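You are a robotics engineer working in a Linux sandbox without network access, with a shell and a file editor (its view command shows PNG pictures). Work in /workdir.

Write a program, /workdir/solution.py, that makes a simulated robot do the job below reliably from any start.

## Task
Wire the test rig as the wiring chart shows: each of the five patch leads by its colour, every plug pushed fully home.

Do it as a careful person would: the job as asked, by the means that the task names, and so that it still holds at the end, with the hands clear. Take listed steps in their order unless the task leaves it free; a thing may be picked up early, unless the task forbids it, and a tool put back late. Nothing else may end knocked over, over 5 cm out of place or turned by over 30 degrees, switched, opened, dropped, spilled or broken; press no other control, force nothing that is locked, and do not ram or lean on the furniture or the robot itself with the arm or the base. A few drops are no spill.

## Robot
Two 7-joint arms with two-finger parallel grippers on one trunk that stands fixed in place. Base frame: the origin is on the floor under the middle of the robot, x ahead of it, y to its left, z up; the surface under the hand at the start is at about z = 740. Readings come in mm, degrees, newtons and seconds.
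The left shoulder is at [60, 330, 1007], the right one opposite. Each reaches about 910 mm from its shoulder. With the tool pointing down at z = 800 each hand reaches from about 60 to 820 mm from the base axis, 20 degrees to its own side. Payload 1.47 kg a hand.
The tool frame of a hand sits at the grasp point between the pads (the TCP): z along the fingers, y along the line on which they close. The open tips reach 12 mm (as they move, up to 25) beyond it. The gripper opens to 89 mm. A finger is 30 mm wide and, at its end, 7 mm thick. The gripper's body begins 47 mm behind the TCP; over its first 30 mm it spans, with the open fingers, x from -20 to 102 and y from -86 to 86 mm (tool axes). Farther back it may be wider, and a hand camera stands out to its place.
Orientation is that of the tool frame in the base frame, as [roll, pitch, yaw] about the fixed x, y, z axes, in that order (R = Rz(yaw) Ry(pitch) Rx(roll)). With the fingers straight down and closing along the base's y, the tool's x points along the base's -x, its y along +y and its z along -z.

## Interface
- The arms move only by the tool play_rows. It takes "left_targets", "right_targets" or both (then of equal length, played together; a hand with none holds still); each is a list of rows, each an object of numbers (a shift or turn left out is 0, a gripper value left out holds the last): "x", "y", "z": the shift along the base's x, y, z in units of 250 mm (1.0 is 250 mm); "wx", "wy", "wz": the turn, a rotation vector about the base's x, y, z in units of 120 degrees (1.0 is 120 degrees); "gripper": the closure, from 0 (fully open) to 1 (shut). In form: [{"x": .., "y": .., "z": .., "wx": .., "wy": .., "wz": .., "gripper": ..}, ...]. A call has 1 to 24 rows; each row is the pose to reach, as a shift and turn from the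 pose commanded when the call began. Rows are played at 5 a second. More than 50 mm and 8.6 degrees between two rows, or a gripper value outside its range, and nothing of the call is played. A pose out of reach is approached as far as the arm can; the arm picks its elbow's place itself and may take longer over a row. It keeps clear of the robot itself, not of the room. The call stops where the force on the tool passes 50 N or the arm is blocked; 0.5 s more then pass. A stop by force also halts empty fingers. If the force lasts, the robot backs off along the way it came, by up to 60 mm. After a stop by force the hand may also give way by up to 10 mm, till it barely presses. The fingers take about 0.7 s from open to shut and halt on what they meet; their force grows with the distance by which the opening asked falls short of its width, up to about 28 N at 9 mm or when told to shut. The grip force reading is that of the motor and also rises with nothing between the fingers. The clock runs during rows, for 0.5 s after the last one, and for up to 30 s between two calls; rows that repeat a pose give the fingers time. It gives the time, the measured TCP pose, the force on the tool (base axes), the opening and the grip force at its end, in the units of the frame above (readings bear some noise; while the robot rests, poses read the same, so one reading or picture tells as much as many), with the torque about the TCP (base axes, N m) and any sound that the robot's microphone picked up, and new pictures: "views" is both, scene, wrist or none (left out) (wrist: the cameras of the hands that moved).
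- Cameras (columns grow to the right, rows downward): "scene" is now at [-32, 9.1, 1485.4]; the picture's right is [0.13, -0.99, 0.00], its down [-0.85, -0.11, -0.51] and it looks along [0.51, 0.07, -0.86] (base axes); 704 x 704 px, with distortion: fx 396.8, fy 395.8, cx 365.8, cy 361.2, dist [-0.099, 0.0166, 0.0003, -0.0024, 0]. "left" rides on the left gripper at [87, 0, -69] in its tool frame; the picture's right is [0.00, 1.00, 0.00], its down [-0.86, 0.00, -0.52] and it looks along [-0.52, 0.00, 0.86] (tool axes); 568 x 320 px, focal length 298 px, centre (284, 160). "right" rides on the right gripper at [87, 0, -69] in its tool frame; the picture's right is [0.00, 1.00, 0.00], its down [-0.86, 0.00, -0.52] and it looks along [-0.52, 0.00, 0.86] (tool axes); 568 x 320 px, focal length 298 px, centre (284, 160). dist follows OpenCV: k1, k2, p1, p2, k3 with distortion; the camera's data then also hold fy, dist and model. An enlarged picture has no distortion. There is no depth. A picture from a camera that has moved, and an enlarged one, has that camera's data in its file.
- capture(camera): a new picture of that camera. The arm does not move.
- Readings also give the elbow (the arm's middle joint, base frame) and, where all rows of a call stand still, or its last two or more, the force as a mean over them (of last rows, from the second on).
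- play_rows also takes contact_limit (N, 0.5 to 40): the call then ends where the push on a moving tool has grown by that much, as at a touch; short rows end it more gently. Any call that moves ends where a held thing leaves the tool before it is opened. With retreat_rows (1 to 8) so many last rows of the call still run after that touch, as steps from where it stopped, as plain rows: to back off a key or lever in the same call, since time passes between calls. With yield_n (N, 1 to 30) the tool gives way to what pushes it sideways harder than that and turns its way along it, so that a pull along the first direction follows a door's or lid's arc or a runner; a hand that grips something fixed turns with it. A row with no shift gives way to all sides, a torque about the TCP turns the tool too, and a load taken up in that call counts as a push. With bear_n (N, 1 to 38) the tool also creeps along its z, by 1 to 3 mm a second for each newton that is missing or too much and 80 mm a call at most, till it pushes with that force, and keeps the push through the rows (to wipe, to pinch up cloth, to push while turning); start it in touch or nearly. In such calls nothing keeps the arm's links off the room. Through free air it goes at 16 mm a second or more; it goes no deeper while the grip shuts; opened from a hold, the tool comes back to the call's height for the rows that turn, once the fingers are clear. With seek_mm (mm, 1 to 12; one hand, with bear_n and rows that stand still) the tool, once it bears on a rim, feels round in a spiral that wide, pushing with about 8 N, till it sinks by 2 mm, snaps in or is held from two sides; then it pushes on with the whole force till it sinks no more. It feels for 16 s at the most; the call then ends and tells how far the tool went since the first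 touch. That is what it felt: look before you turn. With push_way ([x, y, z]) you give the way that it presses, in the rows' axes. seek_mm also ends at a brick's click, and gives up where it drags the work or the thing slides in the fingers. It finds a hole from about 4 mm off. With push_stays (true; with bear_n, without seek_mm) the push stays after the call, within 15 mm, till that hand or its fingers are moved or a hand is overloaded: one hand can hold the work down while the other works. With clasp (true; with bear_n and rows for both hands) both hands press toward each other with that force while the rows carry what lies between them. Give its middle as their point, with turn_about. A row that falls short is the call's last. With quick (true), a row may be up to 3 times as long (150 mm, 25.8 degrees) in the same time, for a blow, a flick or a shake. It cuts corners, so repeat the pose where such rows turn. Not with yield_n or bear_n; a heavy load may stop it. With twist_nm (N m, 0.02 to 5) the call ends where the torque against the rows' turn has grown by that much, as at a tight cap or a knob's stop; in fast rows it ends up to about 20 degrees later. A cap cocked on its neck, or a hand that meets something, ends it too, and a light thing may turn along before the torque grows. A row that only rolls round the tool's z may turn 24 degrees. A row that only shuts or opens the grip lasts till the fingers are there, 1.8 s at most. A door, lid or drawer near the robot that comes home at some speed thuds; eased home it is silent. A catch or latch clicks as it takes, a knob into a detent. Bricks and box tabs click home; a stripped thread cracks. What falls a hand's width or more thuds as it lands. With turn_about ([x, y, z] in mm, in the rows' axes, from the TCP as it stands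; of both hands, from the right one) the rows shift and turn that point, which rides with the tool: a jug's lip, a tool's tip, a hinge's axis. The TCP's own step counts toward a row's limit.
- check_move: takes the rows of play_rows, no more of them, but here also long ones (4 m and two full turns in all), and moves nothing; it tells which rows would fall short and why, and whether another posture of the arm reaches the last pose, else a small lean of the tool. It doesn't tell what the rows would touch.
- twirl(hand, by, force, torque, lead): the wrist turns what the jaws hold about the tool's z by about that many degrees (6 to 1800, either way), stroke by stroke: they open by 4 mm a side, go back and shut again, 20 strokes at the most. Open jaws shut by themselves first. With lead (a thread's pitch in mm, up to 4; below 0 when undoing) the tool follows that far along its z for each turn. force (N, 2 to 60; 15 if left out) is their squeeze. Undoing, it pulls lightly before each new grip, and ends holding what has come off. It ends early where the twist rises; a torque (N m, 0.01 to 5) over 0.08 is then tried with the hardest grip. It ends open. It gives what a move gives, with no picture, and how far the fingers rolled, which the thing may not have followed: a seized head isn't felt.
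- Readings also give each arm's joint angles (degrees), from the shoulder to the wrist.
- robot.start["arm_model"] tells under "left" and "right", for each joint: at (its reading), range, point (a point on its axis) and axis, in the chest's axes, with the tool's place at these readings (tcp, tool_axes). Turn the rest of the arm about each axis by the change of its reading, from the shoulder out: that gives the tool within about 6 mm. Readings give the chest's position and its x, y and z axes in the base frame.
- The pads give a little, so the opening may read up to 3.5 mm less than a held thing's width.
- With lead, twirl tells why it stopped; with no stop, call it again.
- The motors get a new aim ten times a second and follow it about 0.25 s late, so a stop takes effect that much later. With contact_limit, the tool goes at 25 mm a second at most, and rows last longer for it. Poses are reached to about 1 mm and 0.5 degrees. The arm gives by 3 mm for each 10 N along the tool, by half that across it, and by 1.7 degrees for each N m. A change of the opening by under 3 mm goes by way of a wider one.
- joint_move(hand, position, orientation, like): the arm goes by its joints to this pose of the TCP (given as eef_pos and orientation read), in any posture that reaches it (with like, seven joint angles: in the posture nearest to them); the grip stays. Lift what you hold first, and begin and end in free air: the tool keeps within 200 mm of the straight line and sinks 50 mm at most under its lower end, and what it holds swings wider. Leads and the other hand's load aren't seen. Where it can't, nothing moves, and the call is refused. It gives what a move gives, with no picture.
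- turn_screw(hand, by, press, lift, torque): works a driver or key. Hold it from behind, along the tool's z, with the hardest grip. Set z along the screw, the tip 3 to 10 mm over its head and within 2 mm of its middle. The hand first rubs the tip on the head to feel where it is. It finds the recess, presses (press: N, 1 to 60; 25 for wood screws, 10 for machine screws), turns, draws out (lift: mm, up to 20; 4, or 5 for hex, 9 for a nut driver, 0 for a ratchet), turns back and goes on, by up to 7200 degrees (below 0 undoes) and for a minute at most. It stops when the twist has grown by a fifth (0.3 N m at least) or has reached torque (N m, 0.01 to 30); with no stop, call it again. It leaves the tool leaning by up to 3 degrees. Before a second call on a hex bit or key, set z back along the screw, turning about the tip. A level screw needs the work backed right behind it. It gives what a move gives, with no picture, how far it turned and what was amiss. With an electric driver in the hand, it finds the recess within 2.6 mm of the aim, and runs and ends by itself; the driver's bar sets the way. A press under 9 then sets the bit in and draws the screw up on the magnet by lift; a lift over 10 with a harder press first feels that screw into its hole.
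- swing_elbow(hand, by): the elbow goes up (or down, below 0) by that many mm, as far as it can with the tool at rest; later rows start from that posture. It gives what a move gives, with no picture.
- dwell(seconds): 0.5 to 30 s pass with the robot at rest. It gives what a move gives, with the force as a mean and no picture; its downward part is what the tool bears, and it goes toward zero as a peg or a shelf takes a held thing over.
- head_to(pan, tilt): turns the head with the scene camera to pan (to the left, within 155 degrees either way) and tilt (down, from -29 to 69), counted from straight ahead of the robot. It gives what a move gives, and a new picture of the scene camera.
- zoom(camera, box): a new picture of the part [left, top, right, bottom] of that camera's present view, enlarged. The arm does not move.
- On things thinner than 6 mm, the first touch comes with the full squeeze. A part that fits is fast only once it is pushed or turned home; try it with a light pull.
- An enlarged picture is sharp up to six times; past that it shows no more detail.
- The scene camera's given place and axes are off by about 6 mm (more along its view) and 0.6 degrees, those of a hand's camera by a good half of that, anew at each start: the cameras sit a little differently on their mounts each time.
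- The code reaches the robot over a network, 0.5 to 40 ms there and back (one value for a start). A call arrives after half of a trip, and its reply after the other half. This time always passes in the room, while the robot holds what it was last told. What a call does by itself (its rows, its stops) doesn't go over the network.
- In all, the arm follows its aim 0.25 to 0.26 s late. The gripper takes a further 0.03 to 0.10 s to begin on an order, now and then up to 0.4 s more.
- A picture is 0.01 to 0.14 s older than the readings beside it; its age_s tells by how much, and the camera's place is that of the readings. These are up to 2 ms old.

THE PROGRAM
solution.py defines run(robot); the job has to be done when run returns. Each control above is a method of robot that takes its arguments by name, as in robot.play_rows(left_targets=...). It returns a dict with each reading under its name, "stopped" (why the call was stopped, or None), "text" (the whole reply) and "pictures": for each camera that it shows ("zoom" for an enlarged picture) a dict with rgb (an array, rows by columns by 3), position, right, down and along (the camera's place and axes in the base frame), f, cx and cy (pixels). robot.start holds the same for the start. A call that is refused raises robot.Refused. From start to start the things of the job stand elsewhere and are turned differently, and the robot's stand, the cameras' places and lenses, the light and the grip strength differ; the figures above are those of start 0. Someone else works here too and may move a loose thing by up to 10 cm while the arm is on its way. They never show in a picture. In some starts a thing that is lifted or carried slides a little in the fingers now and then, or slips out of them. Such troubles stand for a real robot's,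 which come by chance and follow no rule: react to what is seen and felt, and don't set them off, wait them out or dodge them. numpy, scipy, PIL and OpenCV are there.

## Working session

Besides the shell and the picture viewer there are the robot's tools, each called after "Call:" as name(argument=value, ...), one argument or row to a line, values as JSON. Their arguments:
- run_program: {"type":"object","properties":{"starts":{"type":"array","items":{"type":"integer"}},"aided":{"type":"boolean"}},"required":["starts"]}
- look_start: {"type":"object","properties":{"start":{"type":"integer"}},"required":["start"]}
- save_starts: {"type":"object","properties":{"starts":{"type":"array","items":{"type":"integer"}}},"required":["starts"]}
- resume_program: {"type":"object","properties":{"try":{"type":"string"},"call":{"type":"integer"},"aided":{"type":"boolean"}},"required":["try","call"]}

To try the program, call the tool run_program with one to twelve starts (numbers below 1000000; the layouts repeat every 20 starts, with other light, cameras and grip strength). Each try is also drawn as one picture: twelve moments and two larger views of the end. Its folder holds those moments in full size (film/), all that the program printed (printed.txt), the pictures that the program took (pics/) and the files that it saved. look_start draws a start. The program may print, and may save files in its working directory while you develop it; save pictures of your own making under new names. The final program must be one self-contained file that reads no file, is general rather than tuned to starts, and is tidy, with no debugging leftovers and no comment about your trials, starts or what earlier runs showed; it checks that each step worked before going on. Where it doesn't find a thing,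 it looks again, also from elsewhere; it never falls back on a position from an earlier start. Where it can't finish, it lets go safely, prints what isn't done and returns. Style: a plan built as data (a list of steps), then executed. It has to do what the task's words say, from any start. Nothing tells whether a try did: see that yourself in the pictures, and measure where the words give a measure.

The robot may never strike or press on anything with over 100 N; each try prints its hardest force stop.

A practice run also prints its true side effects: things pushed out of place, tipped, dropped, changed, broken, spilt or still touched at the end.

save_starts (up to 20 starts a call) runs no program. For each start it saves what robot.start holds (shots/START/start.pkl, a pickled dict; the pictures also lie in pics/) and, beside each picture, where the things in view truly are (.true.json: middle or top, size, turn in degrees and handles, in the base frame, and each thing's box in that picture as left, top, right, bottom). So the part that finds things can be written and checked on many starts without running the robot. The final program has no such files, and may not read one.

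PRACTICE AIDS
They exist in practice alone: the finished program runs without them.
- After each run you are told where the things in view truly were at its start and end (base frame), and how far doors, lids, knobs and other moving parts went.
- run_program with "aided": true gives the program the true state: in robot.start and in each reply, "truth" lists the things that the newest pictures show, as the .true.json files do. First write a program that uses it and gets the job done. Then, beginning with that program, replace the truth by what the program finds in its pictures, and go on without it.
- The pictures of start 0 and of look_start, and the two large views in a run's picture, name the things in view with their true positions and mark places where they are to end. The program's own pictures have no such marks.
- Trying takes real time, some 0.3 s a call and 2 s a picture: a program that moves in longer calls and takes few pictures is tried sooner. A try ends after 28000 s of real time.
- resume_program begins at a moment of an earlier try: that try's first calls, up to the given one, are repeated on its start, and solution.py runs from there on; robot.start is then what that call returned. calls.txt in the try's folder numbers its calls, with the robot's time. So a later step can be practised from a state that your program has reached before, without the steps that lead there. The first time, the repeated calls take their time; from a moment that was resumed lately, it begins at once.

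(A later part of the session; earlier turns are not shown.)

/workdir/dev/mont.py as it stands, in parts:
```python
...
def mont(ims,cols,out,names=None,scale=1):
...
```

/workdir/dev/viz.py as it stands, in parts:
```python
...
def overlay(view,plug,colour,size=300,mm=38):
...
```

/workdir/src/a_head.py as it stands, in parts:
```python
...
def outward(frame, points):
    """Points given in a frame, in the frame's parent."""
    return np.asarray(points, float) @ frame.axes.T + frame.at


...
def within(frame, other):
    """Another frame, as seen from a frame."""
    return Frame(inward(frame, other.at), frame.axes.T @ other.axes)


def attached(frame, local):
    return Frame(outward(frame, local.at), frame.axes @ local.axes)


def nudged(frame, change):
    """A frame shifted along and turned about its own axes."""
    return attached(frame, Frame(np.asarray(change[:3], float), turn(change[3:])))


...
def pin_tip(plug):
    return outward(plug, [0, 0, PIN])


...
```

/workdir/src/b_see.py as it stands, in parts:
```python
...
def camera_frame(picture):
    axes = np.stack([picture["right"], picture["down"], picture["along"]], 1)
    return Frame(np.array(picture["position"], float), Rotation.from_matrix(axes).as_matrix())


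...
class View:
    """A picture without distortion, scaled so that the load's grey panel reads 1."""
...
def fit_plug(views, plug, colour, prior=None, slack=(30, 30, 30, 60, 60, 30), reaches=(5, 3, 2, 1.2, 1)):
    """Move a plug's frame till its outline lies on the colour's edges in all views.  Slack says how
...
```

```bash
cd /workdir; cat src/b_see.py; cat dev/viz.py dev/t1.py dev/base.py dev/mont.py
```

```text
# ---------------------------------------------------------------- pictures

def camera_frame(picture):
    axes = np.stack([picture["right"], picture["down"], picture["along"]], 1)
    return Frame(np.array(picture["position"], float), Rotation.from_matrix(axes).as_matrix())


def sample(image, u, v):
    return cv2.remap(image, u.astype(np.float32), v.astype(np.float32), cv2.INTER_LINEAR,
                     borderMode=cv2.BORDER_REPLICATE)


class View:
    """A picture without distortion, scaled so that the load's grey panel reads 1."""

    def __init__(self, picture, camera, grey):
        self.camera, self.f = camera, picture["f"]
        self.centre = np.array([picture["cx"], picture["cy"]]) - 0.5
        self.image = cv2.GaussianBlur(picture["rgb"].astype(np.float32), (0, 0), 0.7) / np.float32(grey)

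    def pixels(self, points, camera=None):
        p = inward(camera or self.camera, points)
        return self.centre + self.f * p[..., :2] / np.maximum(p[..., 2:], 1.0)

    def scale(self, points):
        """Pixels to a mm at these points."""
        return self.f / np.maximum(inward(self.camera, points)[..., 2], 1.0)

    def shows(self, pixels, margin=0.0):
        size = np.array(self.image.shape[1::-1]) - 1
        return np.all((pixels >= margin) & (pixels <= size - margin), axis=-1)

    def ray(self, pixel):
        return self.camera.at, unit(self.camera.axes @ np.append((pixel - self.centre) / self.f, 1))

    def colours(self, pixels):
        return sample(self.image, np.atleast_2d(pixels[..., 0]), np.atleast_2d(pixels[..., 1]))


def colour_level(rgb, colour):
    """How far pixels lie beyond the level from which they count as of a lead colour."""
    weights, level = COLOURS[colour]
    if colour == "black":
        return -np.log(rgb.max(axis=-1) + 0.05) - level
    return np.log(rgb + 0.05) @ np.float32(weights) - level


def likeness(level):
    return np.clip(0.5 + level / 0.2, 0, 1)


def peak_offset(before, at, after):
    return np.clip(0.5 * (after - before) / np.maximum(2 * at - before - after, 1e-9), -0.5, 0.5)


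# ---------------------------------------------------------------- the rig and the chart

def ring_map(view, plane, half_size, step, radius, width):
    """On a plane's grid: how well a circle's edge lies round each point, from 0 to 1."""
    a, b = np.meshgrid(*(np.arange(-h, h + step / 2, step) for h in half_size), indexing="ij")
    pixels = view.pixels(outward(plane, np.stack([a, b, 0 * a], -1)))
    flat = cv2.GaussianBlur(np.sqrt(view.colours(pixels)), (0, 0), max(0.3 / step, 0.5))
    slope = (cv2.Sobel(flat, cv2.CV_32F, 0, 1) + 1j * cv2.Sobel(flat, cv2.CV_32F, 1, 0)) / (8 * step)
    edges = (slope ** 2).sum(axis=2) * view.shows(pixels)
    edges /= np.abs(edges) + 0.04 ** 2
    n = int((radius + 3 * width) / step)
    a, b = np.mgrid[-n:n + 1, -n:n + 1] * step
    ring = np.exp(-0.5 * ((np.hypot(a, b) - radius) / width) ** 2)
    return fftconvolve(edges, ring / ring.sum() * np.exp(-2j * np.arctan2(b, a)), "same").real


def ring_centre(view, guess, reach):
    """The middle of the socket ring near a point, at that point's height, or None."""
    step, half = 0.25, reach + RING_RADIUS + 2
    if not view.shows(view.pixels(guess), RING_RADIUS * view.scale(guess)):
        return None
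    score = ring_map(view, Frame(guess, np.eye(3)), (half, half), step, RING_RADIUS, 0.5)
    rim = int((RING_RADIUS + 2) / step)
    inner = score[rim:-rim, rim:-rim]
    i, j = np.add(np.unravel_index(inner.argmax(), inner.shape), rim)
    if score[i, j] < 0.45:
        return None
    cell = [i + peak_offset(*score[i - 1:i + 2, j]), j + peak_offset(*score[i, j - 1:j + 2])]
    return guess + np.append(np.array(cell) * step - half, 0)


def match_rings(view, pattern, guess, reach, plane, half_size):
    """The standing frame within reach (x, y, yaw) of a guess at which a pattern of rings fits
    best, and how well it fits."""
    score = ring_map(view, plane, half_size, 1.0, RING_RADIUS + 0.3, 1.0).astype(np.float32)
    eye = inward(plane, view.camera.at)
    best = np.array([*guess.at[:2], heading(guess)])
    for spans, steps, slack in ((reach, (5, 5, 1.5), 9), ((8, 8, 2), (1, 1, 0.5), 3)):
        blurred = cv2.GaussianBlur(maximum_filter(score, slack), (0, 0), 1.0)
        xs, ys, yaws = (c + np.arange(-s, s + d / 2, d) for c, s, d in zip(best, spans, steps))
        places = np.array(list(product(xs, ys, [guess.at[2]])))
        fits = []
        for yaw in yaws:
            p = inward(plane, places[:, None] + pattern @ turn(UP * yaw).T)
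            p = eye + (p - eye) * (eye[2] / (eye[2] - p[..., 2:]))
            fits.append(sample(blurred, p[..., 1] + half_size[1], p[..., 0] + half_size[0]).mean(axis=1))
        k, i = np.unravel_index(np.argmax(fits), (len(yaws), len(places)))
        best = np.array([*places[i, :2], yaws[k]])
    return standing(best[0], best[1], guess.at[2], best[2]), float(fits[k][i])


def match_rig(view, guess, reach):
    plane = Frame(guess.at + 55 * UP, np.eye(3))
    return match_rings(view, SOCKET_POINTS, guess, reach, plane, (reach[0] + 150, reach[1] + 220))


def match_chart(view, guess, reach):
    axes = guess.axes @ np.stack([CHART_UP, [0, 1, 0], np.cross(CHART_UP, [0, 1, 0])], 1)
    plane = Frame(outward(guess, 188 * CHART_UP), axes)
    return match_rings(view, CHART_DOTS, guess, reach, plane, (reach[0] + 120, reach[1] + 240))


def read_wiring(view, chart):
    """For each lead colour, the sockets whose dots in the chart's diagram have that colour."""
    spot = np.array([a * CHART_UP + [0, b, 0] for a, b in product((-2, -1, 0, 1, 2), repeat=2)])
    wiring = {colour: [] for colour in COLOURS}
    for name, dot in zip(SOCKETS, CHART_DOTS):
        dot_pixels = view.pixels(outward(chart, dot + spot))
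        rgb = np.median(view.colours(dot_pixels)[0], axis=0)
        levels = {c: colour_level(rgb, c) + 0.45 * COLOURS[c][1] for c in COLOURS}
        colour = max(levels, key=levels.get)
        if levels[colour] > 0:
            wiring[colour].append(name)
    return wiring


def adjust(rig, sightings, cameras):
    """The rig's frame and each camera's error on its mount that best explain the sightings:
    (camera name, view, camera's given frame, socket numbers, their pixels)."""
    def split(x):
        mounts = {name: x[4 + 6 * k:10 + 6 * k] for k, name in enumerate(cameras)}
        return standing(*x[:4]), mounts

    def misfit(x):
        frame, mounts = split(x)
        parts = [[(x[2] - TABLE_Z) / 2.0]]
        for name, mount in mounts.items():
            parts.append(mount / np.repeat((6, 0.6) if name == "scene" else (3.5, 0.35), 3))
        for name, view, given, numbers, pixels in sightings:
            points = outward(frame, SOCKET_POINTS[numbers])
            error = (view.pixels(points, nudged(given, mounts[name])) - pixels) / view.scale(points)[:, None]
            parts.append(error.ravel() / (0.4 if name == "scene" else 0.2))
        return np.concatenate(parts)

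    start = np.concatenate([rig.at, [heading(rig)], np.zeros(6 * len(cameras))])
    rough = least_squares(misfit, start)
    return split(least_squares(misfit, rough.x, loss="soft_l1").x)


# ---------------------------------------------------------------- plugs

def plug_spots(view, colour, scale):
    """Places in a picture that look like a plug's body: (score, pixel, direction of the pin)."""
    zoom = 1.0 / scale
    like = cv2.resize(likeness(colour_level(view.image, colour)), None, fx=zoom, fy=zoom,
                      interpolation=cv2.INTER_AREA)
    v, u = np.mgrid[-28:29, -28:29]
    angles = np.radians(np.arange(0, 360, 15))
    responses = []
    for angle in angles:
        along = u * np.cos(angle) + v * np.sin(angle)
        side = np.abs(v * np.cos(angle) - u * np.sin(angle))
        parts = ((0.85, (side <= 4.5) & (np.abs(along) <= 12)),
                 (0.15, (side <= 1.5) & (along >= -24) & (along <= -16)),
                 (-0.5, (side >= 10) & (side <= 13) & (np.abs(along) <= 18)),
                 (-0.3, (side <= 6) & (along >= 21) & (along <= 26)),
                 (-0.25, (side >= 6) & (side <= 11) & (along >= -25) & (along <= -20)))
        kernel = sum(weight * mask / mask.sum() for weight, mask in parts)
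        responses.append(cv2.filter2D(like, -1, kernel.astype(np.float32), borderType=cv2.BORDER_REPLICATE))
    best, which = np.max(responses, axis=0), np.argmax(responses, axis=0)
    spots = []
    for v, u in np.argwhere((best == maximum_filter(best, 13)) & (best > 0.42)):
        pixel, angle = (np.array([u, v]) + 0.5) / zoom - 0.5, angles[which[v, u]]
        spots.append((float(best[v, u]), pixel, np.array([np.cos(angle), np.sin(angle)])))
    kept = []
    for spot in sorted(spots, key=lambda s: -s[0]):
        if all(np.linalg.norm(spot[1] - other[1]) > 12 * scale for other in kept):
            kept.append(spot)
    return kept


def outline(view, plug):
    """The plug's outline in a picture as points of the plug, the distances from them to the
    outline, and the outline's normals."""
    core = np.array(list(product((ROUNDING - HALF, HALF - ROUNDING), (ROUNDING - HALF, HALF - ROUNDING),
                                 (ROUNDING - BODY, -ROUNDING))))
    scale = view.scale(body_middle(plug))
    corners = view.pixels(outward(plug, core)) / scale
    hull = cv2.convexHull(corners.astype(np.float32), returnPoints=False)[:, 0]
    root, end = view.pixels(outward(plug, [[0, 0, -BODY], [0, 0, -BODY - BOOT]])) / scale
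    back = unit(end - root + 1e-9)
    across = np.array([-back[1], back[0]])
    points, radii, normals = [], [], []
    for i, j in zip(hull, np.roll(hull, -1)):
        edge = corners[j] - corners[i]
        normal = unit(np.array([edge[1], -edge[0]]) + 1e-9)
        normal *= np.sign(normal @ (corners[i] - corners.mean(axis=0)))
        count = int(np.linalg.norm(edge) / (2.0 if core[i, 2] != core[j, 2] else 0.8))
        for share in (np.arange(count) + 0.5) / max(count, 1):
            from_root = corners[i] + share * edge + ROUNDING * normal - root
            if from_root @ back < -1 or abs(from_root @ across) > BOOT_RADII[0] + 0.3:
                points.append(core[i] + share * (core[j] - core[i]))
                radii.append(ROUNDING)
                normals.append(normal)
    for share, sign in product(np.linspace(0.15, 0.85, 5), (1, -1)):
        radius = BOOT_RADII[0] + share * (BOOT_RADII[1] - BOOT_RADII[0])
        place = root + share * (end - root) + sign * radius * across
        if cv2.pointPolygonTest(corners[hull].astype(np.float32), tuple(place), True) < -ROUNDING - 0.8:
            points.append([0, 0, -BODY - share * BOOT])
            radii.append(radius)
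            normals.append(sign * across)
    return np.array(points), np.array(radii), np.array(normals)


def find_edges(view, plug, colour, reach):
    """Along the outline's normals: how many mm farther out the colour ends, and how surely."""
    points, radii, normals = outline(view, plug)
    scale = view.scale(outward(plug, points))[:, None]
    pixels = view.pixels(outward(plug, points)) + normals * radii[:, None] * scale
    step, pad = 0.2, 5
    offsets = np.arange(-round(reach / step) - pad, round(reach / step) + pad + 1) * step
    lines = pixels[:, None] + (normals * scale)[:, None] * offsets[:, None]
    beside = (normals[:, ::-1] * [1, -1] * scale * 0.4)[:, None]
    rgb = sum(view.colours(lines + k * beside) for k in (-1, 0, 1)) / 3
    level = colour_level(rgb, colour)
    inside, outside = level[:, :-2 * pad], level[:, 2 * pad:]
    sure = likeness(inside + 0.05) * np.clip((inside - outside - 0.05) / 0.2, 0, 1)
    root = np.sqrt(rgb)
    slope = np.linalg.norm(root[:, pad + 1:1 - pad] - root[:, pad - 1:-1 - pad], axis=2)
    offsets = offsets[pad:-pad]
    best = np.clip(np.argmax(slope * sure * np.exp(-0.7 * (offsets / reach) ** 2), axis=1), 1, len(offsets) - 2)
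    rows = np.arange(len(points))
    found = offsets[best] + step * peak_offset(*(slope[rows, best + k] for k in (-1, 0, 1)))
    weight = sure[rows, best] * np.clip(slope[rows, best] / 0.03, 0, 1) * view.shows(pixels, 3)
    return points, normals, found, weight


def fit_plug(views, plug, colour, prior=None, slack=(30, 30, 30, 60, 60, 30), reaches=(5, 3, 2, 1.2, 1)):
    """Move a plug's frame till its outline lies on the colour's edges in all views.  Slack says how
    far it may be from the prior, along and about the prior's axes.  Also gives each view's share
    of the outline that fits."""
    prior = prior or plug
    slack = np.array(slack, float)
    for reach in reaches:
        edges = [find_edges(view, plug, colour, reach) for view in views]
        found, sure = (np.concatenate([e[k] for e in edges]) for k in (2, 3))

        def state(frame):
            outward_mm = [(v.pixels(outward(frame, p)) * n).sum(axis=1) / v.scale(outward(plug, p))
                          for v, (p, n, _, _) in zip(views, edges)]
            local = within(prior, frame)
            away = np.append(body_middle(local) + BODY / 2 * UP, Rotation.from_matrix(local.axes).as_rotvec(degrees=True))
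            return np.concatenate(outward_mm + [away / slack])

        now = state(plug)
        slopes = np.stack([(state(nudged(plug, 0.1 * d)) - now) / 0.1 for d in np.eye(6)], 1)
        wanted, change = np.append(found, -now[-6:]), np.zeros(6)
        for _ in range(5):
            left = (wanted - slopes @ change)[:-6]
            weight = np.sqrt(np.append(sure / (1 + (left / (0.25 * reach)) ** 2) / 0.6 ** 2, np.ones(6)))
            change = np.linalg.lstsq(slopes * weight[:, None], wanted * weight, rcond=None)[0]
        plug = nudged(plug, change)
    shares = []
    for view in views:
        _, _, found, sure = find_edges(view, plug, colour, 1.5)
        shares.append(float(np.mean(sure * np.exp(-(found / 0.7) ** 2))))
    return plug, np.array(shares)


def stereo_plugs(views, colour, near):
    """The plugs of a colour that two views show round a point, each with the share that fits."""
    spots = [plug_spots(view, colour, view.scale(near))[:5] for view in views]
    plugs = []
    for (_, pixel, way), (_, other_pixel, _) in product(*spots):
        rays = [views[0].ray(pixel), views[1].ray(other_pixel)]
        middle, miss = closest_point(rays)
        if miss > 4 or not TABLE_Z - 15 < middle[2] < TABLE_Z + 160:
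            continue
        sight = rays[0][1]
        flat = unit(views[0].ray(pixel + way)[1] - sight)
        fits = []
        for sign, dip, roll in product((1, -1), np.radians([-10, 15, 40, 65]), (-20, 20)):
            start = plug_frame(middle, unit(sign * flat * np.cos(dip) + sight * np.sin(dip)))
            fits.append(fit_plug(views, nudged(start, [0, 0, 0, 0, 0, roll]), colour, reaches=(6, 4, 3, 2)))
        plug, shares = fit_plug(views, max(fits, key=lambda fit: fit[1].sum())[0], colour, reaches=(2, 1.2, 1))
        if shares.min() > 0.3 and shares.mean() > 0.42:
            plugs.append((plug, float(shares.mean())))
    kept = []
    for plug, share in sorted(plugs, key=lambda p: -p[1]):
        if all(np.linalg.norm(body_middle(plug) - body_middle(other)) > 11 for other, _ in kept):
            kept.append((plug, share))
    return kept


import sys,pickle,time; sys.path.insert(0,'/workdir/dev')
from mont import mont
for f in ('a_head','b_see'): exec(open(f'/workdir/src/{f}.py').read(),globals())
def desc(p):
    e=p.axes[:,2]; q=plug_frame(body_middle(p),e); x=q.axes.T@p.axes[:,0]
    return f"mid {body_middle(p).round(1).tolist()} psi {np.degrees(np.arctan2(-e[1],-e[0])):.1f} pitch {np.degrees(np.arcsin(-e[2])):.1f} roll {(np.degrees(np.arctan2(x[1],x[0]))+45)%90-45:.0f}"
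def overlay(view,plug,colour,size=300,mm=38):
    c=view.pixels(outward(plug,[0,0,-12])); k=size/2/(mm*view.scale(body_middle(plug)))
    M=np.array([[k,0,size/2-k*c[0]],[0,k,size/2-k*c[1]]])
    im=cv2.warpAffine(np.clip(view.image*150,0,255).astype(np.uint8),M,(size,size),flags=cv2.INTER_CUBIC)
    pts,r,n=outline(view,plug); _,_,f,w=find_edges(view,plug,colour,1.5)
    P=outward(plug,pts); s=view.scale(P)[:,None]; uv=view.pixels(P)+n*r[:,None]*s
    for a,ww,ff in zip(uv,w,f):
        q=(M@np.append(a,1)); cv2.circle(im,(int(q[0]*16),int(q[1]*16)),16,(0,255,255) if ww>.5 and abs(ff)<.6 else (255,0,255),-1,cv2.LINE_AA,4)
    q=M@np.append(view.pixels(pin_tip(plug)),1); cv2.circle(im,(int(q[0]*16),int(q[1]*16)),30,(255,255,0),1,cv2.LINE_AA,4)
    return im
from viz import *
L=pickle.load(open('runs/002_start0/log.pkl','rb'))
def V(p,mount=np.zeros(6),grey=(150,150,142)): return View(p,nudged(camera_frame(p),mount),grey)
t=time.time(); v=V(L[1][1]); rig,s=match_rig(v,standing(440,0,740,0),(120,200,20)); print(rig.at,heading(rig),s,time.time()-t)
S=[]
for name,i in [('scene',1)]+[('left',i) for i in (5,7,9,11,13,15)]:
    v=V(L[i][1]); r,s=match_rig(v,rig,(30,30,3)); print(i,r.at.round(1),round(heading(r),1),round(s,2), np.median(v.colours(v.pixels(outward(r,GREY_SPOTS)))[0],0)*[150,150,142])
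    c=[ring_centre(v,p,6) for p in outward(r,SOCKET_POINTS)]; n=[k for k in range(12) if c[k] is not None]
    S.append((name,v,v.camera,n,v.pixels(np.array([c[k] for k in n]))))
t=time.time(); rig,m=adjust(rig,S,['scene','left']); print(rig.at,heading(rig),{k:x.round(2) for k,x in m.items()},time.time()-t)
ims=[]
vs=[V(L[i][1],m['left']) for i in (3,2)]
for col in ('red','black','green'):
    t=time.time()
    for p,s in stereo_plugs(vs,col,np.array([354,420,751.])):
        print(col,desc(p),round(s,2),round(time.time()-t,1)); ims+=[overlay(v,p,col) for v in vs]
mont(ims,6,'v/a.png')
for s in (0,7,17):
    a=[l for l in pickle.load(open(f'runs/005_start{s}/log.pkl','rb')) if l[0]=='after'][1][1]
    v=V(a); t=time.time(); r,sc=match_rig(v,standing(440,0,740,0),(120,200,20)); g=np.median(v.colours(v.pixels(outward(r,GREY_SPOTS)))[0],0)*[150,150,142]; v=V(a,grey=g)
    ch,sc2=match_chart(v,attached(r,standing(190,0,0,0)),(100,250,21)); print(s,r.at,heading(r),sc,g,ch.at,heading(ch),sc2,time.time()-t); print(read_wiring(v,ch))
    for col in COLOURS: print(col,[(round(a,2),b.round().tolist()) for a,b,c in plug_spots(v,col,v.scale(r.at))][:9])
import pickle, time
import numpy as np, cv2
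from scipy.spatial.transform import Rotation as Rot

def rot(axis, deg):
    return Rot.from_rotvec(np.radians(deg) * np.array(axis, float)).as_matrix()
DOWN = np.diag([-1., 1., -1.])
def tool(yaw=0, lean=0, roll=0):
    """lean>0: the body leans away from the robot (+x at yaw 0)"""
    return rot([0,0,1],yaw) @ rot([1,0,0],roll) @ rot([0,1,0],lean) @ DOWN

class Bot:
    def __init__(s, robot):
        s.r = robot; s.last = robot.start; s.log=[]
    def pose(s, h):
        return np.array(s.last[h+'_eef_pos'],float), Rot.from_euler('xyz', s.last[h+'_orientation'], degrees=True).as_matrix()
    def rows(s, h, p, R, step=40, turn=7.5, grip=None, hold=0):
        p0,R0 = s.pose(h)
        if p is None: p=p0
        if R is None: R=R0
        d = np.array(p,float)-p0; w = Rot.from_matrix(R@R0.T).as_rotvec(degrees=True)
        n = max(1,int(np.ceil(max(np.linalg.norm(d)/step, np.linalg.norm(w)/turn))))
        out=[]
        for k in list(range(1,n+1))+[n]*hold:
            a=k/n
            r=dict(zip(('x','y','z','wx','wy','wz'), map(float,np.r_[d*a/250,w*a/120])))
            if grip is not None: r['gripper']=float(grip)
            out.append(r)
        return out
    def move(s,h,p=None,R=None,step=40,turn=7.5,grip=None,hold=0,say=False,**kw):
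        for _ in range(8):
            rows=s.rows(h,p,R,step,turn,grip,hold)
            s.last=s.r.play_rows(**{h+'_targets':rows[:24]},**kw)
            if say or s.last['stopped']: s.say(h)
            if len(rows)<=24 or s.last['stopped']: break
        return s.last
    def say(s,h,tag=''):
        r=s.last
        extra=[l for l in r['text'].split('\n') if not l.startswith(('left_','right_','chest','head','clock','left j','right j'))]
        print(tag,r['clock'],r[h+'_eef_pos'],r[h+'_orientation'],'F',r.get(h+'_mean force',r[h+'_contact_force']),'w',r[h+'_width'],r[h+'_finger_force'],'q',np.round(r[h+'_joint angles']).astype(int).tolist(),' | '.join(extra)[:300])
    def keep(s,name,pic):
        s.log.append((name,pic,{k:v for k,v in s.last.items() if k!='pictures'}))
        return pic
    def cap(s,c,name=''):
        r=s.r.capture(camera=c); return s.keep(name or c,r['pictures'][c])
    def zoom(s,c,box,name=''):
        r=s.r.zoom(camera=c,box=[int(b) for b in box]); return s.keep(name or 'z'+c,r['pictures']['zoom'])
    def dump(s):
        pickle.dump(s.log,open('log.pkl','wb'))
def project(pic,P):
    d=np.asarray(P,float)-pic['position']
    x=d@pic['right']/(d@pic['along']); y=d@pic['down']/(d@pic['along'])
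    if 'dist' in pic:
        k1,k2,p1,p2,k3=pic['dist']; r2=x*x+y*y; g=1+k1*r2+k2*r2**2+k3*r2**3
        x,y=x*g+2*p1*x*y+p2*(r2+2*x*x), y*g+p1*(r2+2*y*y)+2*p2*x*y
    return np.stack([pic['cx']+pic['f']*x,pic['cy']+pic.get('fy',pic['f'])*y],-1)
import sys,pickle,cv2,numpy as np
def mont(ims,cols,out,names=None,scale=1):
    ims=[cv2.resize(i,None,fx=scale,fy=scale,interpolation=cv2.INTER_AREA if scale<1 else cv2.INTER_CUBIC) for i in ims]
    h=max(i.shape[0] for i in ims); w=max(i.shape[1] for i in ims)
    rows=-(-len(ims)//cols); M=np.zeros((rows*h,cols*w,3),np.uint8)
    for k,i in enumerate(ims):
        i=np.ascontiguousarray(i[:,:,::-1]) if i.ndim==3 else cv2.cvtColor(i,cv2.COLOR_GRAY2BGR)
        if names: cv2.putText(i,str(names[k]),(4,16),0,.55,(255,0,255),2)
        M[k//cols*h:k//cols*h+i.shape[0],k%cols*w:k%cols*w+i.shape[1]]=i
    cv2.imwrite(out,M)
if __name__=='__main__':
    L=pickle.load(open(sys.argv[1]+'/log.pkl','rb'))
    if len(sys.argv)==2: print([(i,l[0]) for i,l in enumerate(L)]); sys.exit()
    idx=eval(sys.argv[2])
    mont([L[i][1]['rgb'] for i in idx],int(sys.argv[3]),'/workdir/v/a.png',[f'{i} {L[i][0]}' for i in idx],float(sys.argv[4]) if len(sys.argv)>4 else 1)
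```

```bash
cd /workdir; python3 dev/t1.py; cat solution.py; ls shots/0; cat shots/0/pics/*.true.json | head -c 3000
```

```text
[478.  50. 740.] 0.0 0.6767712235450745 0.7532806396484375
1 [478.  50. 740.] 0.0 0.68 [171.5470612  162.62692809 143.65542936]
5 [468.  43. 740.] 0.0 0.47 [ 71.28061652  84.43332911 108.29465985]
7 [466.  45. 740.] 1.0 0.36 [ 83.428967    96.3318944  121.55661368]
9 [468.  41. 740.] 0.0 0.52 [143.29268932 141.51172936 127.02110147]
11 [466.  43. 740.] 0.0 0.35 [154.58725691 154.47124243 139.24831462]
13 [468.  39. 740.] 0.0 0.43 [137.38508821 135.34610868 121.50373149]
15 [464.  38. 740.] 0.0 0.33 [168.60451698 167.25139618 151.80688787]
[468.99279408  41.39150086 739.15253674] -0.023158640462414923 {'scene': array([ 0.64,  2.15, 10.06, -0.41,  0.47,  0.05]), 'left': array([-0.33,  1.65, -4.4 ,  0.04,  0.03,  0.22])} 0.21200084686279297
red mid [357.4, 446.5, 747.4] psi 4.3 pitch 17.0 roll 4 0.85 2.5
red mid [355.5, 487.3, 748.3] psi 2.4 pitch 2.4 roll -6 0.82 2.5
black mid [360.8, 371.0, 750.5] psi 5.7 pitch 4.9 roll 13 0.77 4.0
green mid [362.5, 334.2, 749.4] psi 8.4 pitch 7.0 roll 15 0.78 2.9
0 [479.  50. 740.] 0.0 0.6547641158103943 [160.27160883 151.97448134 133.6112318 ] [614. 150. 740.] 0.0 0.4707871973514557 1.354790449142456
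{'red': ['SUPPLY +', 'BRIDGE DC +'], 'green': ['SUPPLY EARTH', 'BRIDGE EARTH'], 'yellow': ['BRIDGE OUT A', 'LOAD 10 OHM'], 'blue': ['BRIDGE OUT B', 'LOAD COM'], 'black': ['BRIDGE DC -']}
red [(1.0, [233.0, 392.0]), (0.98, [121.0, 266.0]), (0.74, [74.0, 129.0]), (0.61, [207.0, 300.0]), (0.61, [209.0, 313.0]), (0.58, [210.0, 323.0]), (0.5, [179.0, 37.0]), (0.5, [71.0, 59.0]), (0.48, [219.0, 356.0])]
green [(1.0, [38.0, 368.0]), (0.98, [349.0, 398.0]), (0.91, [440.0, 307.0]), (0.8, [2.0, 363.0]), (0.7, [389.0, 248.0]), (0.68, [76.0, 163.0]), (0.68, [448.0, 254.0]), (0.53, [69.0, 179.0]), (0.46, [357.0, 273.0])]
yellow [(0.99, [349.0, 398.0]), (0.9, [440.0, 307.0]), (0.55, [449.0, 261.0]), (0.49, [69.0, 179.0])]
blue [(1.0, [631.0, 480.0]), (1.0, [591.0, 472.0]), (0.52, [70.0, 195.0])]
black [(0.74, [349.0, 353.0]), (0.73, [204.0, 335.0]), (0.72, [216.0, 266.0]), (0.64, [352.0, 318.0]), (0.63, [351.0, 331.0]), (0.59, [135.0, 245.0]), (0.58, [-0.0, 270.0]), (0.58, [679.0, 683.0]), (0.5, [180.0, 237.0])]
7 [413. -79. 740.] 0.0 0.6527593731880188 [165.84032178 167.3602581  160.95674324] [579. -82. 740.] -4.0 0.6259106993675232 1.1993465423583984
{'red': ['SUPPLY +', 'BRIDGE DC +'], 'green': ['SUPPLY EARTH', 'BRIDGE EARTH'], 'yellow': ['BRIDGE OUT A', 'LOAD 10 OHM'], 'blue': ['BRIDGE OUT B', 'LOAD COM'], 'black': ['SUPPLY -', 'BRIDGE DC -']}
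red [(0.99, [211.0, 404.0]), (0.99, [114.0, 305.0]), (0.76, [126.0, 133.0]), (0.52, [206.0, 283.0]), (0.5, [206.0, 301.0]), (0.49, [227.0, 33.0]), (0.46, [124.0, 60.0])]
green [(0.99, [37.0, 396.0]), (0.99, [392.0, 334.0]), (0.94, [443.0, 294.0]), (0.72, [127.0, 166.0]), (0.72, [-0.0, 395.0]), (0.65, [446.0, 248.0]), (0.64, [379.0, 245.0]), (0.56, [121.0, 183.0]), (0.49, [402.0, 247.0])]
yellow [(0.98, [392.0, 334.0]), (0.92, [444.0, 292.0]), (0.5, [129.0, 183.0]), (0.44, [378.0, 251.0])]
blue [(0.99, [641.0, 405.0]), (0.99, [603.0, 394.0]), (0.57, [122.0, 199.0])]
black [(0.76, [123.0, 282.0]), (0.69, [211.0, 359.0]), (0.69, [174.0, 279.0]), (0.67, [669.0, 523.0]), (0.67, [586.0, -0.0]), (0.65, [616.0, 526.0]), (0.64, [675.0, 540.0]), (0.63, [174.0, 266.0]), (0.63, [552.0, 529.0])]
17 [ 449. -112.  740.] -1.0 0.6970686316490173 [137.77420521 141.31987095 129.31179428] [608.97106208 -91.31595722 740.        ] -4.5 0.5804187655448914 1.5333569049835205
{'red': ['SUPPLY +', 'BRIDGE DC +'], 'green': ['SUPPLY EARTH', 'BRIDGE EARTH'], 'yellow': ['BRIDGE OUT A', 'LOAD 10 OHM'], 'blue': ['BRIDGE OUT B', 'LOAD COM'], 'black': ['SUPPLY -', 'BRIDGE DC -']}
red [(0.99, [207.0, 406.0]), (0.97, [109.0, 314.0]), (0.63, [91.0, 163.0]), (0.56, [202.0, 368.0]), (0.51, [192.0, 288.0]), (0.47, [200.0, 319.0]), (0.43, [183.0, 70.0])]
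green [(1.0, [44.0, 431.0]), (0.94, [346.0, 393.0]), (0.83, [413.0, 289.0]), (0.78, [6.0, 437.0]), (0.68, [407.0, 245.0]), (0.6, [86.0, 192.0]), (0.59, [358.0, 249.0]), (0.5, [390.0, 250.0]), (0.5, [375.0, 252.0])]
yellow [(0.96, [346.0, 393.0]), (0.82, [413.0, 289.0])]
blue [(1.0, [602.0, 367.0]), (1.0, [568.0, 370.0]), (0.48, [90.0, 221.0])]
black [(0.74, [643.0, 554.0]), (0.67, [117.0, 293.0]), (0.65, [699.0, 223.0]), (0.64, [698.0, 245.0]), (0.64, [164.0, 287.0]), (0.62, [203.0, 360.0]), (0.58, [595.0, 595.0]), (0.58, [583.0, 601.0]), (0.55, [498.0, 23.0])]
import pickle, time
import numpy as np, cv2
from scipy.spatial.transform import Rotation as Rot

def rot(axis, deg):
    return Rot.from_rotvec(np.radians(deg) * np.array(axis, float)).as_matrix()
DOWN = np.diag([-1., 1., -1.])
def tool(yaw=0, lean=0, roll=0):
    """lean>0: the body leans away from the robot (+x at yaw 0)"""
    return rot([0,0,1],yaw) @ rot([1,0,0],roll) @ rot([0,1,0],lean) @ DOWN

class Bot:
    def __init__(s, robot):
        s.r = robot; s.last = robot.start; s.log=[]
    def pose(s, h):
        return np.array(s.last[h+'_eef_pos'],float), Rot.from_euler('xyz', s.last[h+'_orientation'], degrees=True).as_matrix()
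    def rows(s, h, p, R, step=40, turn=7.5, grip=None, hold=0):
        p0,R0 = s.pose(h)
        if p is None: p=p0
        if R is None: R=R0
        d = np.array(p,float)-p0; w = Rot.from_matrix(R@R0.T).as_rotvec(degrees=True)
        n = max(1,int(np.ceil(max(np.linalg.norm(d)/step, np.linalg.norm(w)/turn))))
        out=[]
        for k in list(range(1,n+1))+[n]*hold:
            a=k/n
            r=dict(zip(('x','y','z','wx','wy','wz'), map(float,np.r_[d*a/250,w*a/120])))
            if grip is not None: r['gripper']=float(grip)
            out.append(r)
        return out
    def move(s,h,p=None,R=None,step=40,turn=7.5,grip=None,hold=0,say=False,**kw):
        for _ in range(8):
            rows=s.rows(h,p,R,step,turn,grip,hold)
            s.last=s.r.play_rows(**{h+'_targets':rows[:24]},**kw)
            if say or s.last['stopped']: s.say(h)
            if len(rows)<=24 or s.last['stopped']: break
        return s.last
    def say(s,h,tag=''):
        r=s.last
        extra=[l for l in r['text'].split('\n') if not l.startswith(('left_','right_','chest','head','clock','left j','right j'))]
        print(tag,r['clock'],r[h+'_eef_pos'],r[h+'_orientation'],'F',r.get(h+'_mean force',r[h+'_contact_force']),'w',r[h+'_width'],r[h+'_finger_force'],'q',np.round(r[h+'_joint angles']).astype(int).tolist(),' | '.join(extra)[:300])
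    def keep(s,name,pic):
        s.log.append((name,pic,{k:v for k,v in s.last.items() if k!='pictures'}))
        return pic
    def cap(s,c,name=''):
        r=s.r.capture(camera=c); return s.keep(name or c,r['pictures'][c])
    def zoom(s,c,box,name=''):
        r=s.r.zoom(camera=c,box=[int(b) for b in box]); return s.keep(name or 'z'+c,r['pictures']['zoom'])
    def dump(s):
        pickle.dump(s.log,open('log.pkl','wb'))
def project(pic,P):
    d=np.asarray(P,float)-pic['position']
    x=d@pic['right']/(d@pic['along']); y=d@pic['down']/(d@pic['along'])
    if 'dist' in pic:
        k1,k2,p1,p2,k3=pic['dist']; r2=x*x+y*y; g=1+k1*r2+k2*r2**2+k3*r2**3
        x,y=x*g+2*p1*x*y+p2*(r2+2*x*x), y*g+p1*(r2+2*y*y)+2*p2*x*y
    return np.stack([pic['cx']+pic['f']*x,pic['cy']+pic.get('fy',pic['f'])*y],-1)
SOCK={'S+':(-12,172,815),'S-':(-12,124,815),'SE':(-48,148,815),'B+':(22,50,795),'B-':(-13,50,795),'BE':(-48,14,795),'OA':(22,-42,795),'OB':(-30,-42,795),'10':(-10,-162,795),'COM':(-48,-110,795)}
def run(robot):
    b=Bot(robot)
    T=robot.start['truth']
    rig=[t for t in T if t['name']=='test rig'][0]
    def rp(v): return rot([0,0,1],rig['yaw']+90)@np.array(v,float)+[rig['centre'][0],rig['centre'][1],0]
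    def sock(n): return rp(SOCK[n])
    def shot(name):
        p=robot.capture(camera='scene')['pictures']['scene']; u=project(p,rp([-100,60*sg,850])); b.zoom('scene',[u[0]-170,u[1]-170,u[0]+170,u[1]+170],name)
    def tr(tag):
        print('  T',tag,[(t['centre'],t.get('yaw'),t.get('tilt'),t.get('corners')) for t in b.last['truth'] if t['name'].startswith(col)])
    b.move('right',[330,-450,1050],tool(0,0)); b.move('left',[330,450,1050],tool(0,0))
    for h,col,sn in (('left','red','S+'),('right','yellow','10')):
        sg=1 if h=='left' else -1
        r=robot.capture(camera='scene'); T=r['truth']+T
        pl=max([t for t in T if t['name']==col+' banana plug'],key=lambda t:sg*t['centre'][1]); print(pl)
        yaw=pl['yaw']+90; a=58
        p=rot([0,0,1],yaw)@[-1,0,0]
        front=np.array(pl['centre'])+p*12; front[2]=751.5
        R=tool(yaw,a)
        pt=np.array([np.cos(np.radians(a)),0,np.sin(np.radians(a))]); tt=np.array([pt[2],0,-pt[0]])
        F=np.array([-15.3,0,25])+5.5*tt+(30*pt[0]+3)*pt
        P=front-R@F
        b.move(h,P+[0,0,130],R,grip=0.68); b.move(h,P+[0,0,20],R)
        b.move(h,P,R,step=6,contact_limit=4)
        b.move(h,grip=1,hold=3,say=True); b.cap(h,'grip')
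        R2=tool(0,a-90); S=sock(sn)
        b.move(h,P+[0,0,100],R,step=20); tr('lift1')
        b.move(h,P+[-30,-20*sg,290],R2,step=20,turn=6,hold=3,say=True); tr('lift2'); b.cap(h,'hang')
        Q=rp([-170,SOCK[sn][1]-90*sg,P[2]+290])
        b.move(h,Q,R2,step=20,hold=5,say=True); tr('over'); shot('over')
        for k in range(1,5):
            b.move(h,Q-[0,0,30*k],R2,step=10); tr('down%d'%k)
        shot('down')
        P2=S+[0,0,16]-R2@F
        b.move(h,P2+[0,0,30],R2,step=15,say=True); tr('near'); b.move(h,P2+[0,0,5],R2,step=10); b.move(h,P2+[0,0,5],R2,say=True); b.cap(h,'above'); shot('above')
        b.move(h,P2+[0,0,-3],R2,step=3,contact_limit=3,say=True)
        b.last=robot.play_rows(**{h+'_targets':[{'x':0}]*3},bear_n=20,seek_mm=4,push_way=[0,0,-1]); b.say(h,'seek'); print('home',P2-[0,0,16])
        if h=='right':
            for f in (3,6,9,12,15):
                b.last=robot.play_rows(**{h+'_targets':[{'x':0}]*5},bear_n=f,push_way=[0,0,1]); b.say(h,'pull%d'%f); tr('pull')
                if b.pose(h)[0][2]>P2[2]-10: break
            b.last=robot.play_rows(**{h+'_targets':[{'x':0}]*3},bear_n=20,seek_mm=4,push_way=[0,0,-1]); b.say(h,'seek')
        b.move(h,grip=0.72,hold=2)
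        Pn=b.pose(h)[0]
        b.move(h,Pn-R2[:,2]*60,R2,step=15); tr('out'); b.cap(h,'out')
        b.move(h,Pn-R2[:,2]*60+[0,sg*100,100],R2,step=15)
        b.move(h,[300,450*sg,1050],R2); shot('after'); tr('after')
    b.dump()
pics
start.pkl
{"time_s": 0.0, "things": [{"name": "red patch lead", "centre": [458.0, 471.0, 748.0], "corners": [[381.0, 446.0, 751.0], [524.0, 462.0, 747.0], [517.0, 493.0, 747.0], [379.0, 487.0, 751.0]], "top_z": 751.0, "box": [388, 15, 442, 131]}, {"name": "red banana plug", "centre": [352.0, 485.0, 751.0], "size": [13.0, 13.0, 56.0], "yaw": -87.0, "tilt": 90, "foot_top_z": [745.0, 758.0], "box": [435, 0, 450, 15]}, {"name": "red banana plug", "centre": [354.0, 445.0, 751.0], "size": [13.0, 13.0, 56.0], "yaw": -87.0, "tilt": 90, "foot_top_z": [745.0, 758.0], "box": [400, 0, 414, 18]}, {"name": "black patch lead", "centre": [462.0, 394.0, 748.0], "corners": [[385.0, 371.0, 751.0], [531.0, 384.0, 747.0], [529.0, 412.0, 747.0], [383.0, 411.0, 751.0]], "top_z": 751.0, "box": [332, 19, 375, 135]}, {"name": "black banana plug", "centre": [356.0, 409.0, 751.0], "size": [13.0, 13.0, 56.0], "yaw": -87.0, "tilt": 90, "foot_top_z": [745.0, 758.0], "box": [368, 0, 382, 19]}, {"name": "black banana plug", "centre": [358.0, 369.0, 751.0], "size": [13.0, 13.0, 56.0], "yaw": -87.0, "tilt": 90, "foot_top_z": [745.0, 758.0], "box": [333, 0, 346, 22]}, {"name": "green patch lead", "centre": [466.0, 319.0, 748.0], "corners": [[389.0, 295.0, 751.0], [535.0, 308.0, 747.0], [533.0, 336.0, 747.0], [387.0, 335.0, 751.0]], "top_z": 751.0, "box": [272, 23, 312, 138]}, {"name": "green banana plug", "centre": [360.0, 333.0, 751.0], "size": [13.0, 13.0, 56.0], "yaw": -87.0, "tilt": 90, "foot_top_z": [745.0, 758.0], "box": [302, 0, 314, 23]}, {"name": "green banana plug",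 "centre": [362.0, 293.0, 751.0], "size": [13.0, 13.0, 56.0], "yaw": -87.0, "tilt": 90, "foot_top_z": [745.0, 758.0], "box": [266, 0, 278, 26]}, {"name": "yellow patch lead", "centre": [424.0, -240.0, 748.0], "corners": [[491.0, -258.0, 747.0], [490.0, -233.0, 747.0], [348.0, -215.0, 751.0], [346.0, -255.0, 751.0]], "top_z": 751.0}, {"name": "yellow banana plug", "centre": [321.0, -213.0, 751.0], "size": [13.0, 13.0, 56.0], "yaw": -94.0, "tilt": 90, "foot_top_z": [745.0, 758.0]}, {"name": "yellow banana plug", "centre": [319.0, -253.0, 751.0], "size": [13.0, 13.0, 56.0], "yaw": -94.0, "tilt": 90, "foot_top_z": [745.0, 758.0]}, {"name": "blue patch lead", "centre": [420.0, -316.0, 748.0], "corners": [[485.0, -333.0, 747.0], [486.0, -308.0, 747.0], [343.0, -291.0, 751.0], [341.0, -331.0, 751.0]], "top_z": 751.0}, {"name": "blue banana plug", "centre": [316.0, -289.0, 751.0], "size": [13.0, 13.0, 56.0], "yaw": -94.0, "tilt": 90, "foot_top_z": [745.0, 758.0]}, {"name": "blue banana plug", "centre": [314.0, -329.0, 751.0], "size": [13.0, 13.0, 56.0], "yaw": -94.0, "tilt": 90, "foot_top_z": [745.0, 758.0]}, {"name": "test rig", "centre": [470.0, 40.0, 783.0], "size": [410.0, 160.0, 87.0], "yaw": -90.0, "tilt": 0, "foot_top_z": [740.0, 827.0], "box": [0, 25, 242, 163]}]}{"time_s": 0.0, "things": [{"name": "red patch lead", "centre": [458.0, 471.0, 748.0], "corners": [[381.0, 446.0, 751.0], [524.0, 462.0, 747.0], [517.0, 493.0, 
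```

View /workdir/v/a.png

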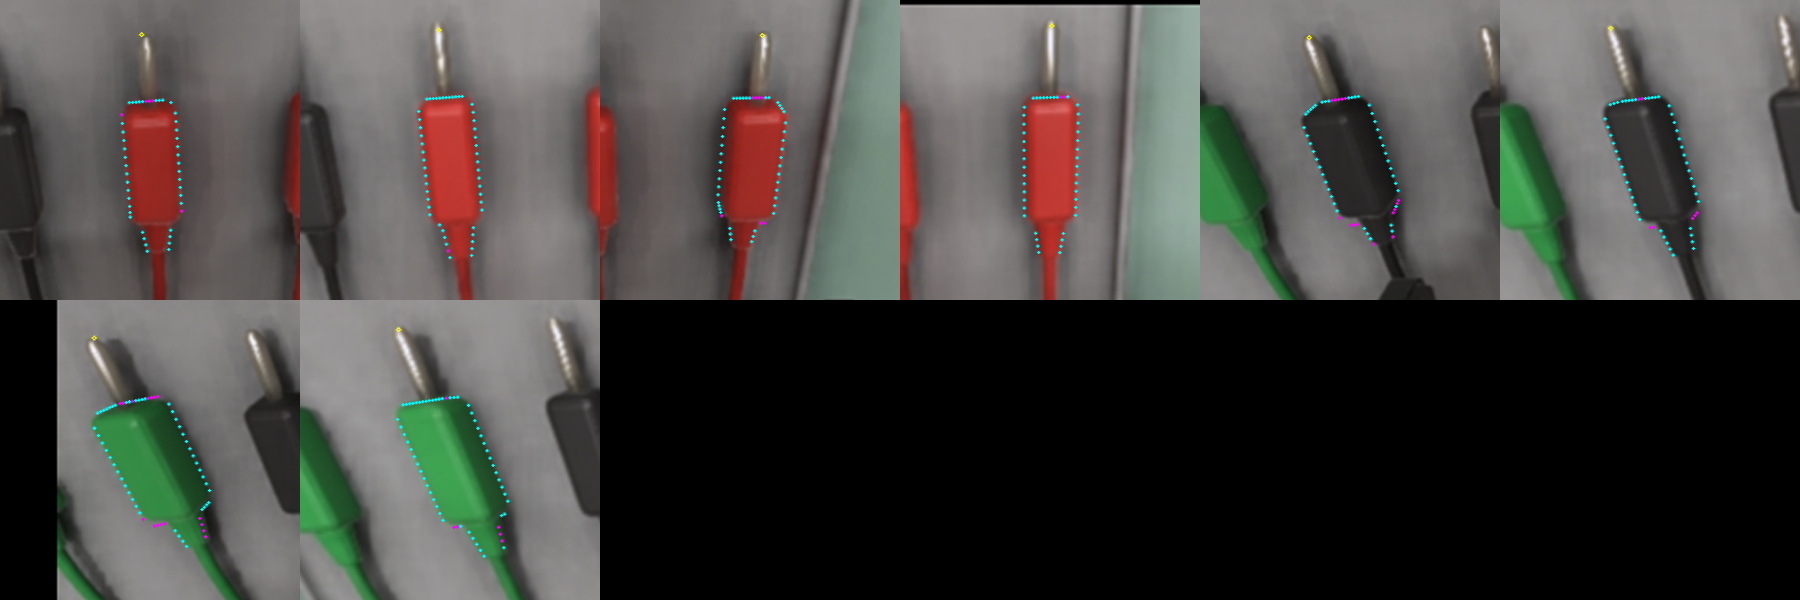

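```bash
cd /workdir; python3 dev/mont.py runs/004_start0; python3 dev/mont.py runs/002_start0; cat > dev/t2.py <<'EOF'
from viz import *
L=pickle.load(open('runs/004_start0/log.pkl','rb'))
m=np.array([-0.33,1.65,-4.4,0.04,0.03,0.22])
def V(p,mount=m,grey=(150,150,142)): return View(p,nudged(camera_frame(p),mount),grey)
ims=[]
for base,col in ((0,'red'),(14,'black'),(28,'green')):
  for i in (1,2,5,9):
    name,p,r=L[base+i]
    tool=Frame(np.array(r['left_eef_pos']),Rotation.from_euler('xyz',r['left_orientation'],degrees=True).as_matrix())
    T=[t for t in r.get('truth',[]) if t['name']==col+' banana plug']
    T=min(T,key=lambda t:np.linalg.norm(t['centre']-tool.at)) if T else None
    a=np.radians(60); pt=np.array([np.cos(a),0,np.sin(a)]); tt=np.array([pt[2],0,-pt[0]])
    F=np.array([-15.3,0,25])+5.5*tt+(30*pt[0]+3)*pt
    loc=Frame(F,np.stack([tt,[0,1,0],pt],1))
    v=V(p); t=time.time()
    fit,sh=fit_plug([v],attached(tool,loc),col,slack=(8,0.7,8,2,20,2))
    l=within(tool,fit); e=l.axes[:,2]
    print(col,name,p['f'],'centre',outward(fit,[0,0,-12]).round(1),T and (T['centre'],T.get('tilt')),'tilt',round(np.degrees(np.arccos(-fit.axes[2,2])),1),'local',l.at.round(1),round(np.degrees(np.arctan2(e[2],e[0])),1),'tip',pin_tip(l).round(1),sh.round(2),round(time.time()-t,2))
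    ims.append(overlay(v,fit,col))
mont(ims,4,'v/a.png')
EOF
python3 dev/t2.py
```

```text
[(0, 'pre'), (1, 'grip'), (2, 'lifted'), (3, 'scene'), (4, 'lifted'), (5, 'above'), (6, 'above'), (7, 'scene'), (8, 'above'), (9, 'in'), (10, 'in'), (11, 'out'), (12, 'scene'), (13, 'after'), (14, 'pre'), (15, 'grip'), (16, 'lifted'), (17, 'scene'), (18, 'lifted'), (19, 'above'), (20, 'above'), (21, 'scene'), (22, 'above'), (23, 'in'), (24, 'in'), (25, 'out'), (26, 'scene'), (27, 'after'), (28, 'pre'), (29, 'grip'), (30, 'lifted'), (31, 'scene'), (32, 'lifted'), (33, 'above'), (34, 'above'), (35, 'scene'), (36, 'above'), (37, 'in'), (38, 'in'), (39, 'out'), (40, 'scene'), (41, 'after')]
[(0, 'scene'), (1, 'zscene'), (2, 'left'), (3, 'left'), (4, 'zleft'), (5, 'left'), (6, 'zleft'), (7, 'left'), (8, 'zleft'), (9, 'left'), (10, 'zleft'), (11, 'left'), (12, 'zleft'), (13, 'left'), (14, 'zleft'), (15, 'left'), (16, 'zleft'), (17, 'scene'), (18, 'zscene'), (19, 'left')]
red grip 298.1 centre [349.3 487.  748. ] ([352.0, 486.0, 752.0], 90) tilt 98.3 local [-6.6  1.1 41.3] 56.8 tip [ 2.2  0.9 54.7] [0.78] 0.04
red lifted 298.1 centre [349.  485.8 873.9] ([353.0, 485.0, 879.0], 89) tilt 100.4 local [-7.2  1.4 42.6] 54.4 tip [ 2.2  1.5 55.6] [0.79] 0.04
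red above 298.1 centre [463.1 210.2 840.4] ([457.0, 209.0, 844.0], 0) tilt 2.3 local [-9.1  1.2 43.3] 63.0 tip [-1.8  1.1 57.5] [0.91] 0.05
red in 298.1 centre [463.9 213.2 821.6] ([458.0, 212.0, 827.0], 1) tilt 2.1 local [-8.4  1.2 45.4] 63.9 tip [-1.4  0.9 59.8] [0.84] 0.05
black grip 298.1 centre [357.6 408.2 757. ] ([358.0, 407.0, 752.0], 90) tilt 59.6 local [-3.7  1.4 35.8] 95.3 tip [-5.1  0.9 51.7] [0.53] 0.04
black lifted 298.1 centre [360.9 406.2 892.2] ([358.0, 405.0, 882.0], 90) tilt 58.6 local [-0.4  1.2 31.2] 96.3 tip [-2.2  1.2 47.1] [0.6] 0.06
black above 298.1 centre [462.1 162.3 838.8] ([453.0, 161.0, 844.0], 3) tilt 1.0 local [-8.8  1.3 45.9] 66.3 tip [-2.4  1.2 60.6] [0.9] 0.03
black in 298.1 centre [466.1 165.1 820.8] ([458.0, 164.0, 827.0], 1) tilt 3.0 local [-5.2  1.  45.3] 59.3 tip [ 3.   0.9 59. ] [0.8] 0.03
green grip 298.1 centre [355.3 332.8 744.5] ([360.0, 331.0, 752.0], 91) tilt 95.2 local [-6.3  1.7 43.1] 59.6 tip [ 1.8  1.7 56.9] [0.75] 0.03
green lifted 298.1 centre [361.6 331.2 892.4] ([360.0, 330.0, 883.0], 91) tilt 60.3 local [-1.1  1.2 32. ] 94.8 tip [-2.4  1.2 47.9] [0.74] 0.03
green above 298.1 centre [420.9 185.6 842.7] ([418.0, 185.0, 845.0], 2) tilt 6.0 local [-3.1  0.9 39.5] 59.1 tip [ 5.1  0.6 53.2] [0.84] 0.03
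green in 298.1 centre [424.9 188.9 823. ] ([422.0, 188.0, 827.0], 0) tilt 2.3 local [-2.2  0.9 40.8] 60.7 tip [ 5.7  0.4 54.8] [0.75] 0.03
```

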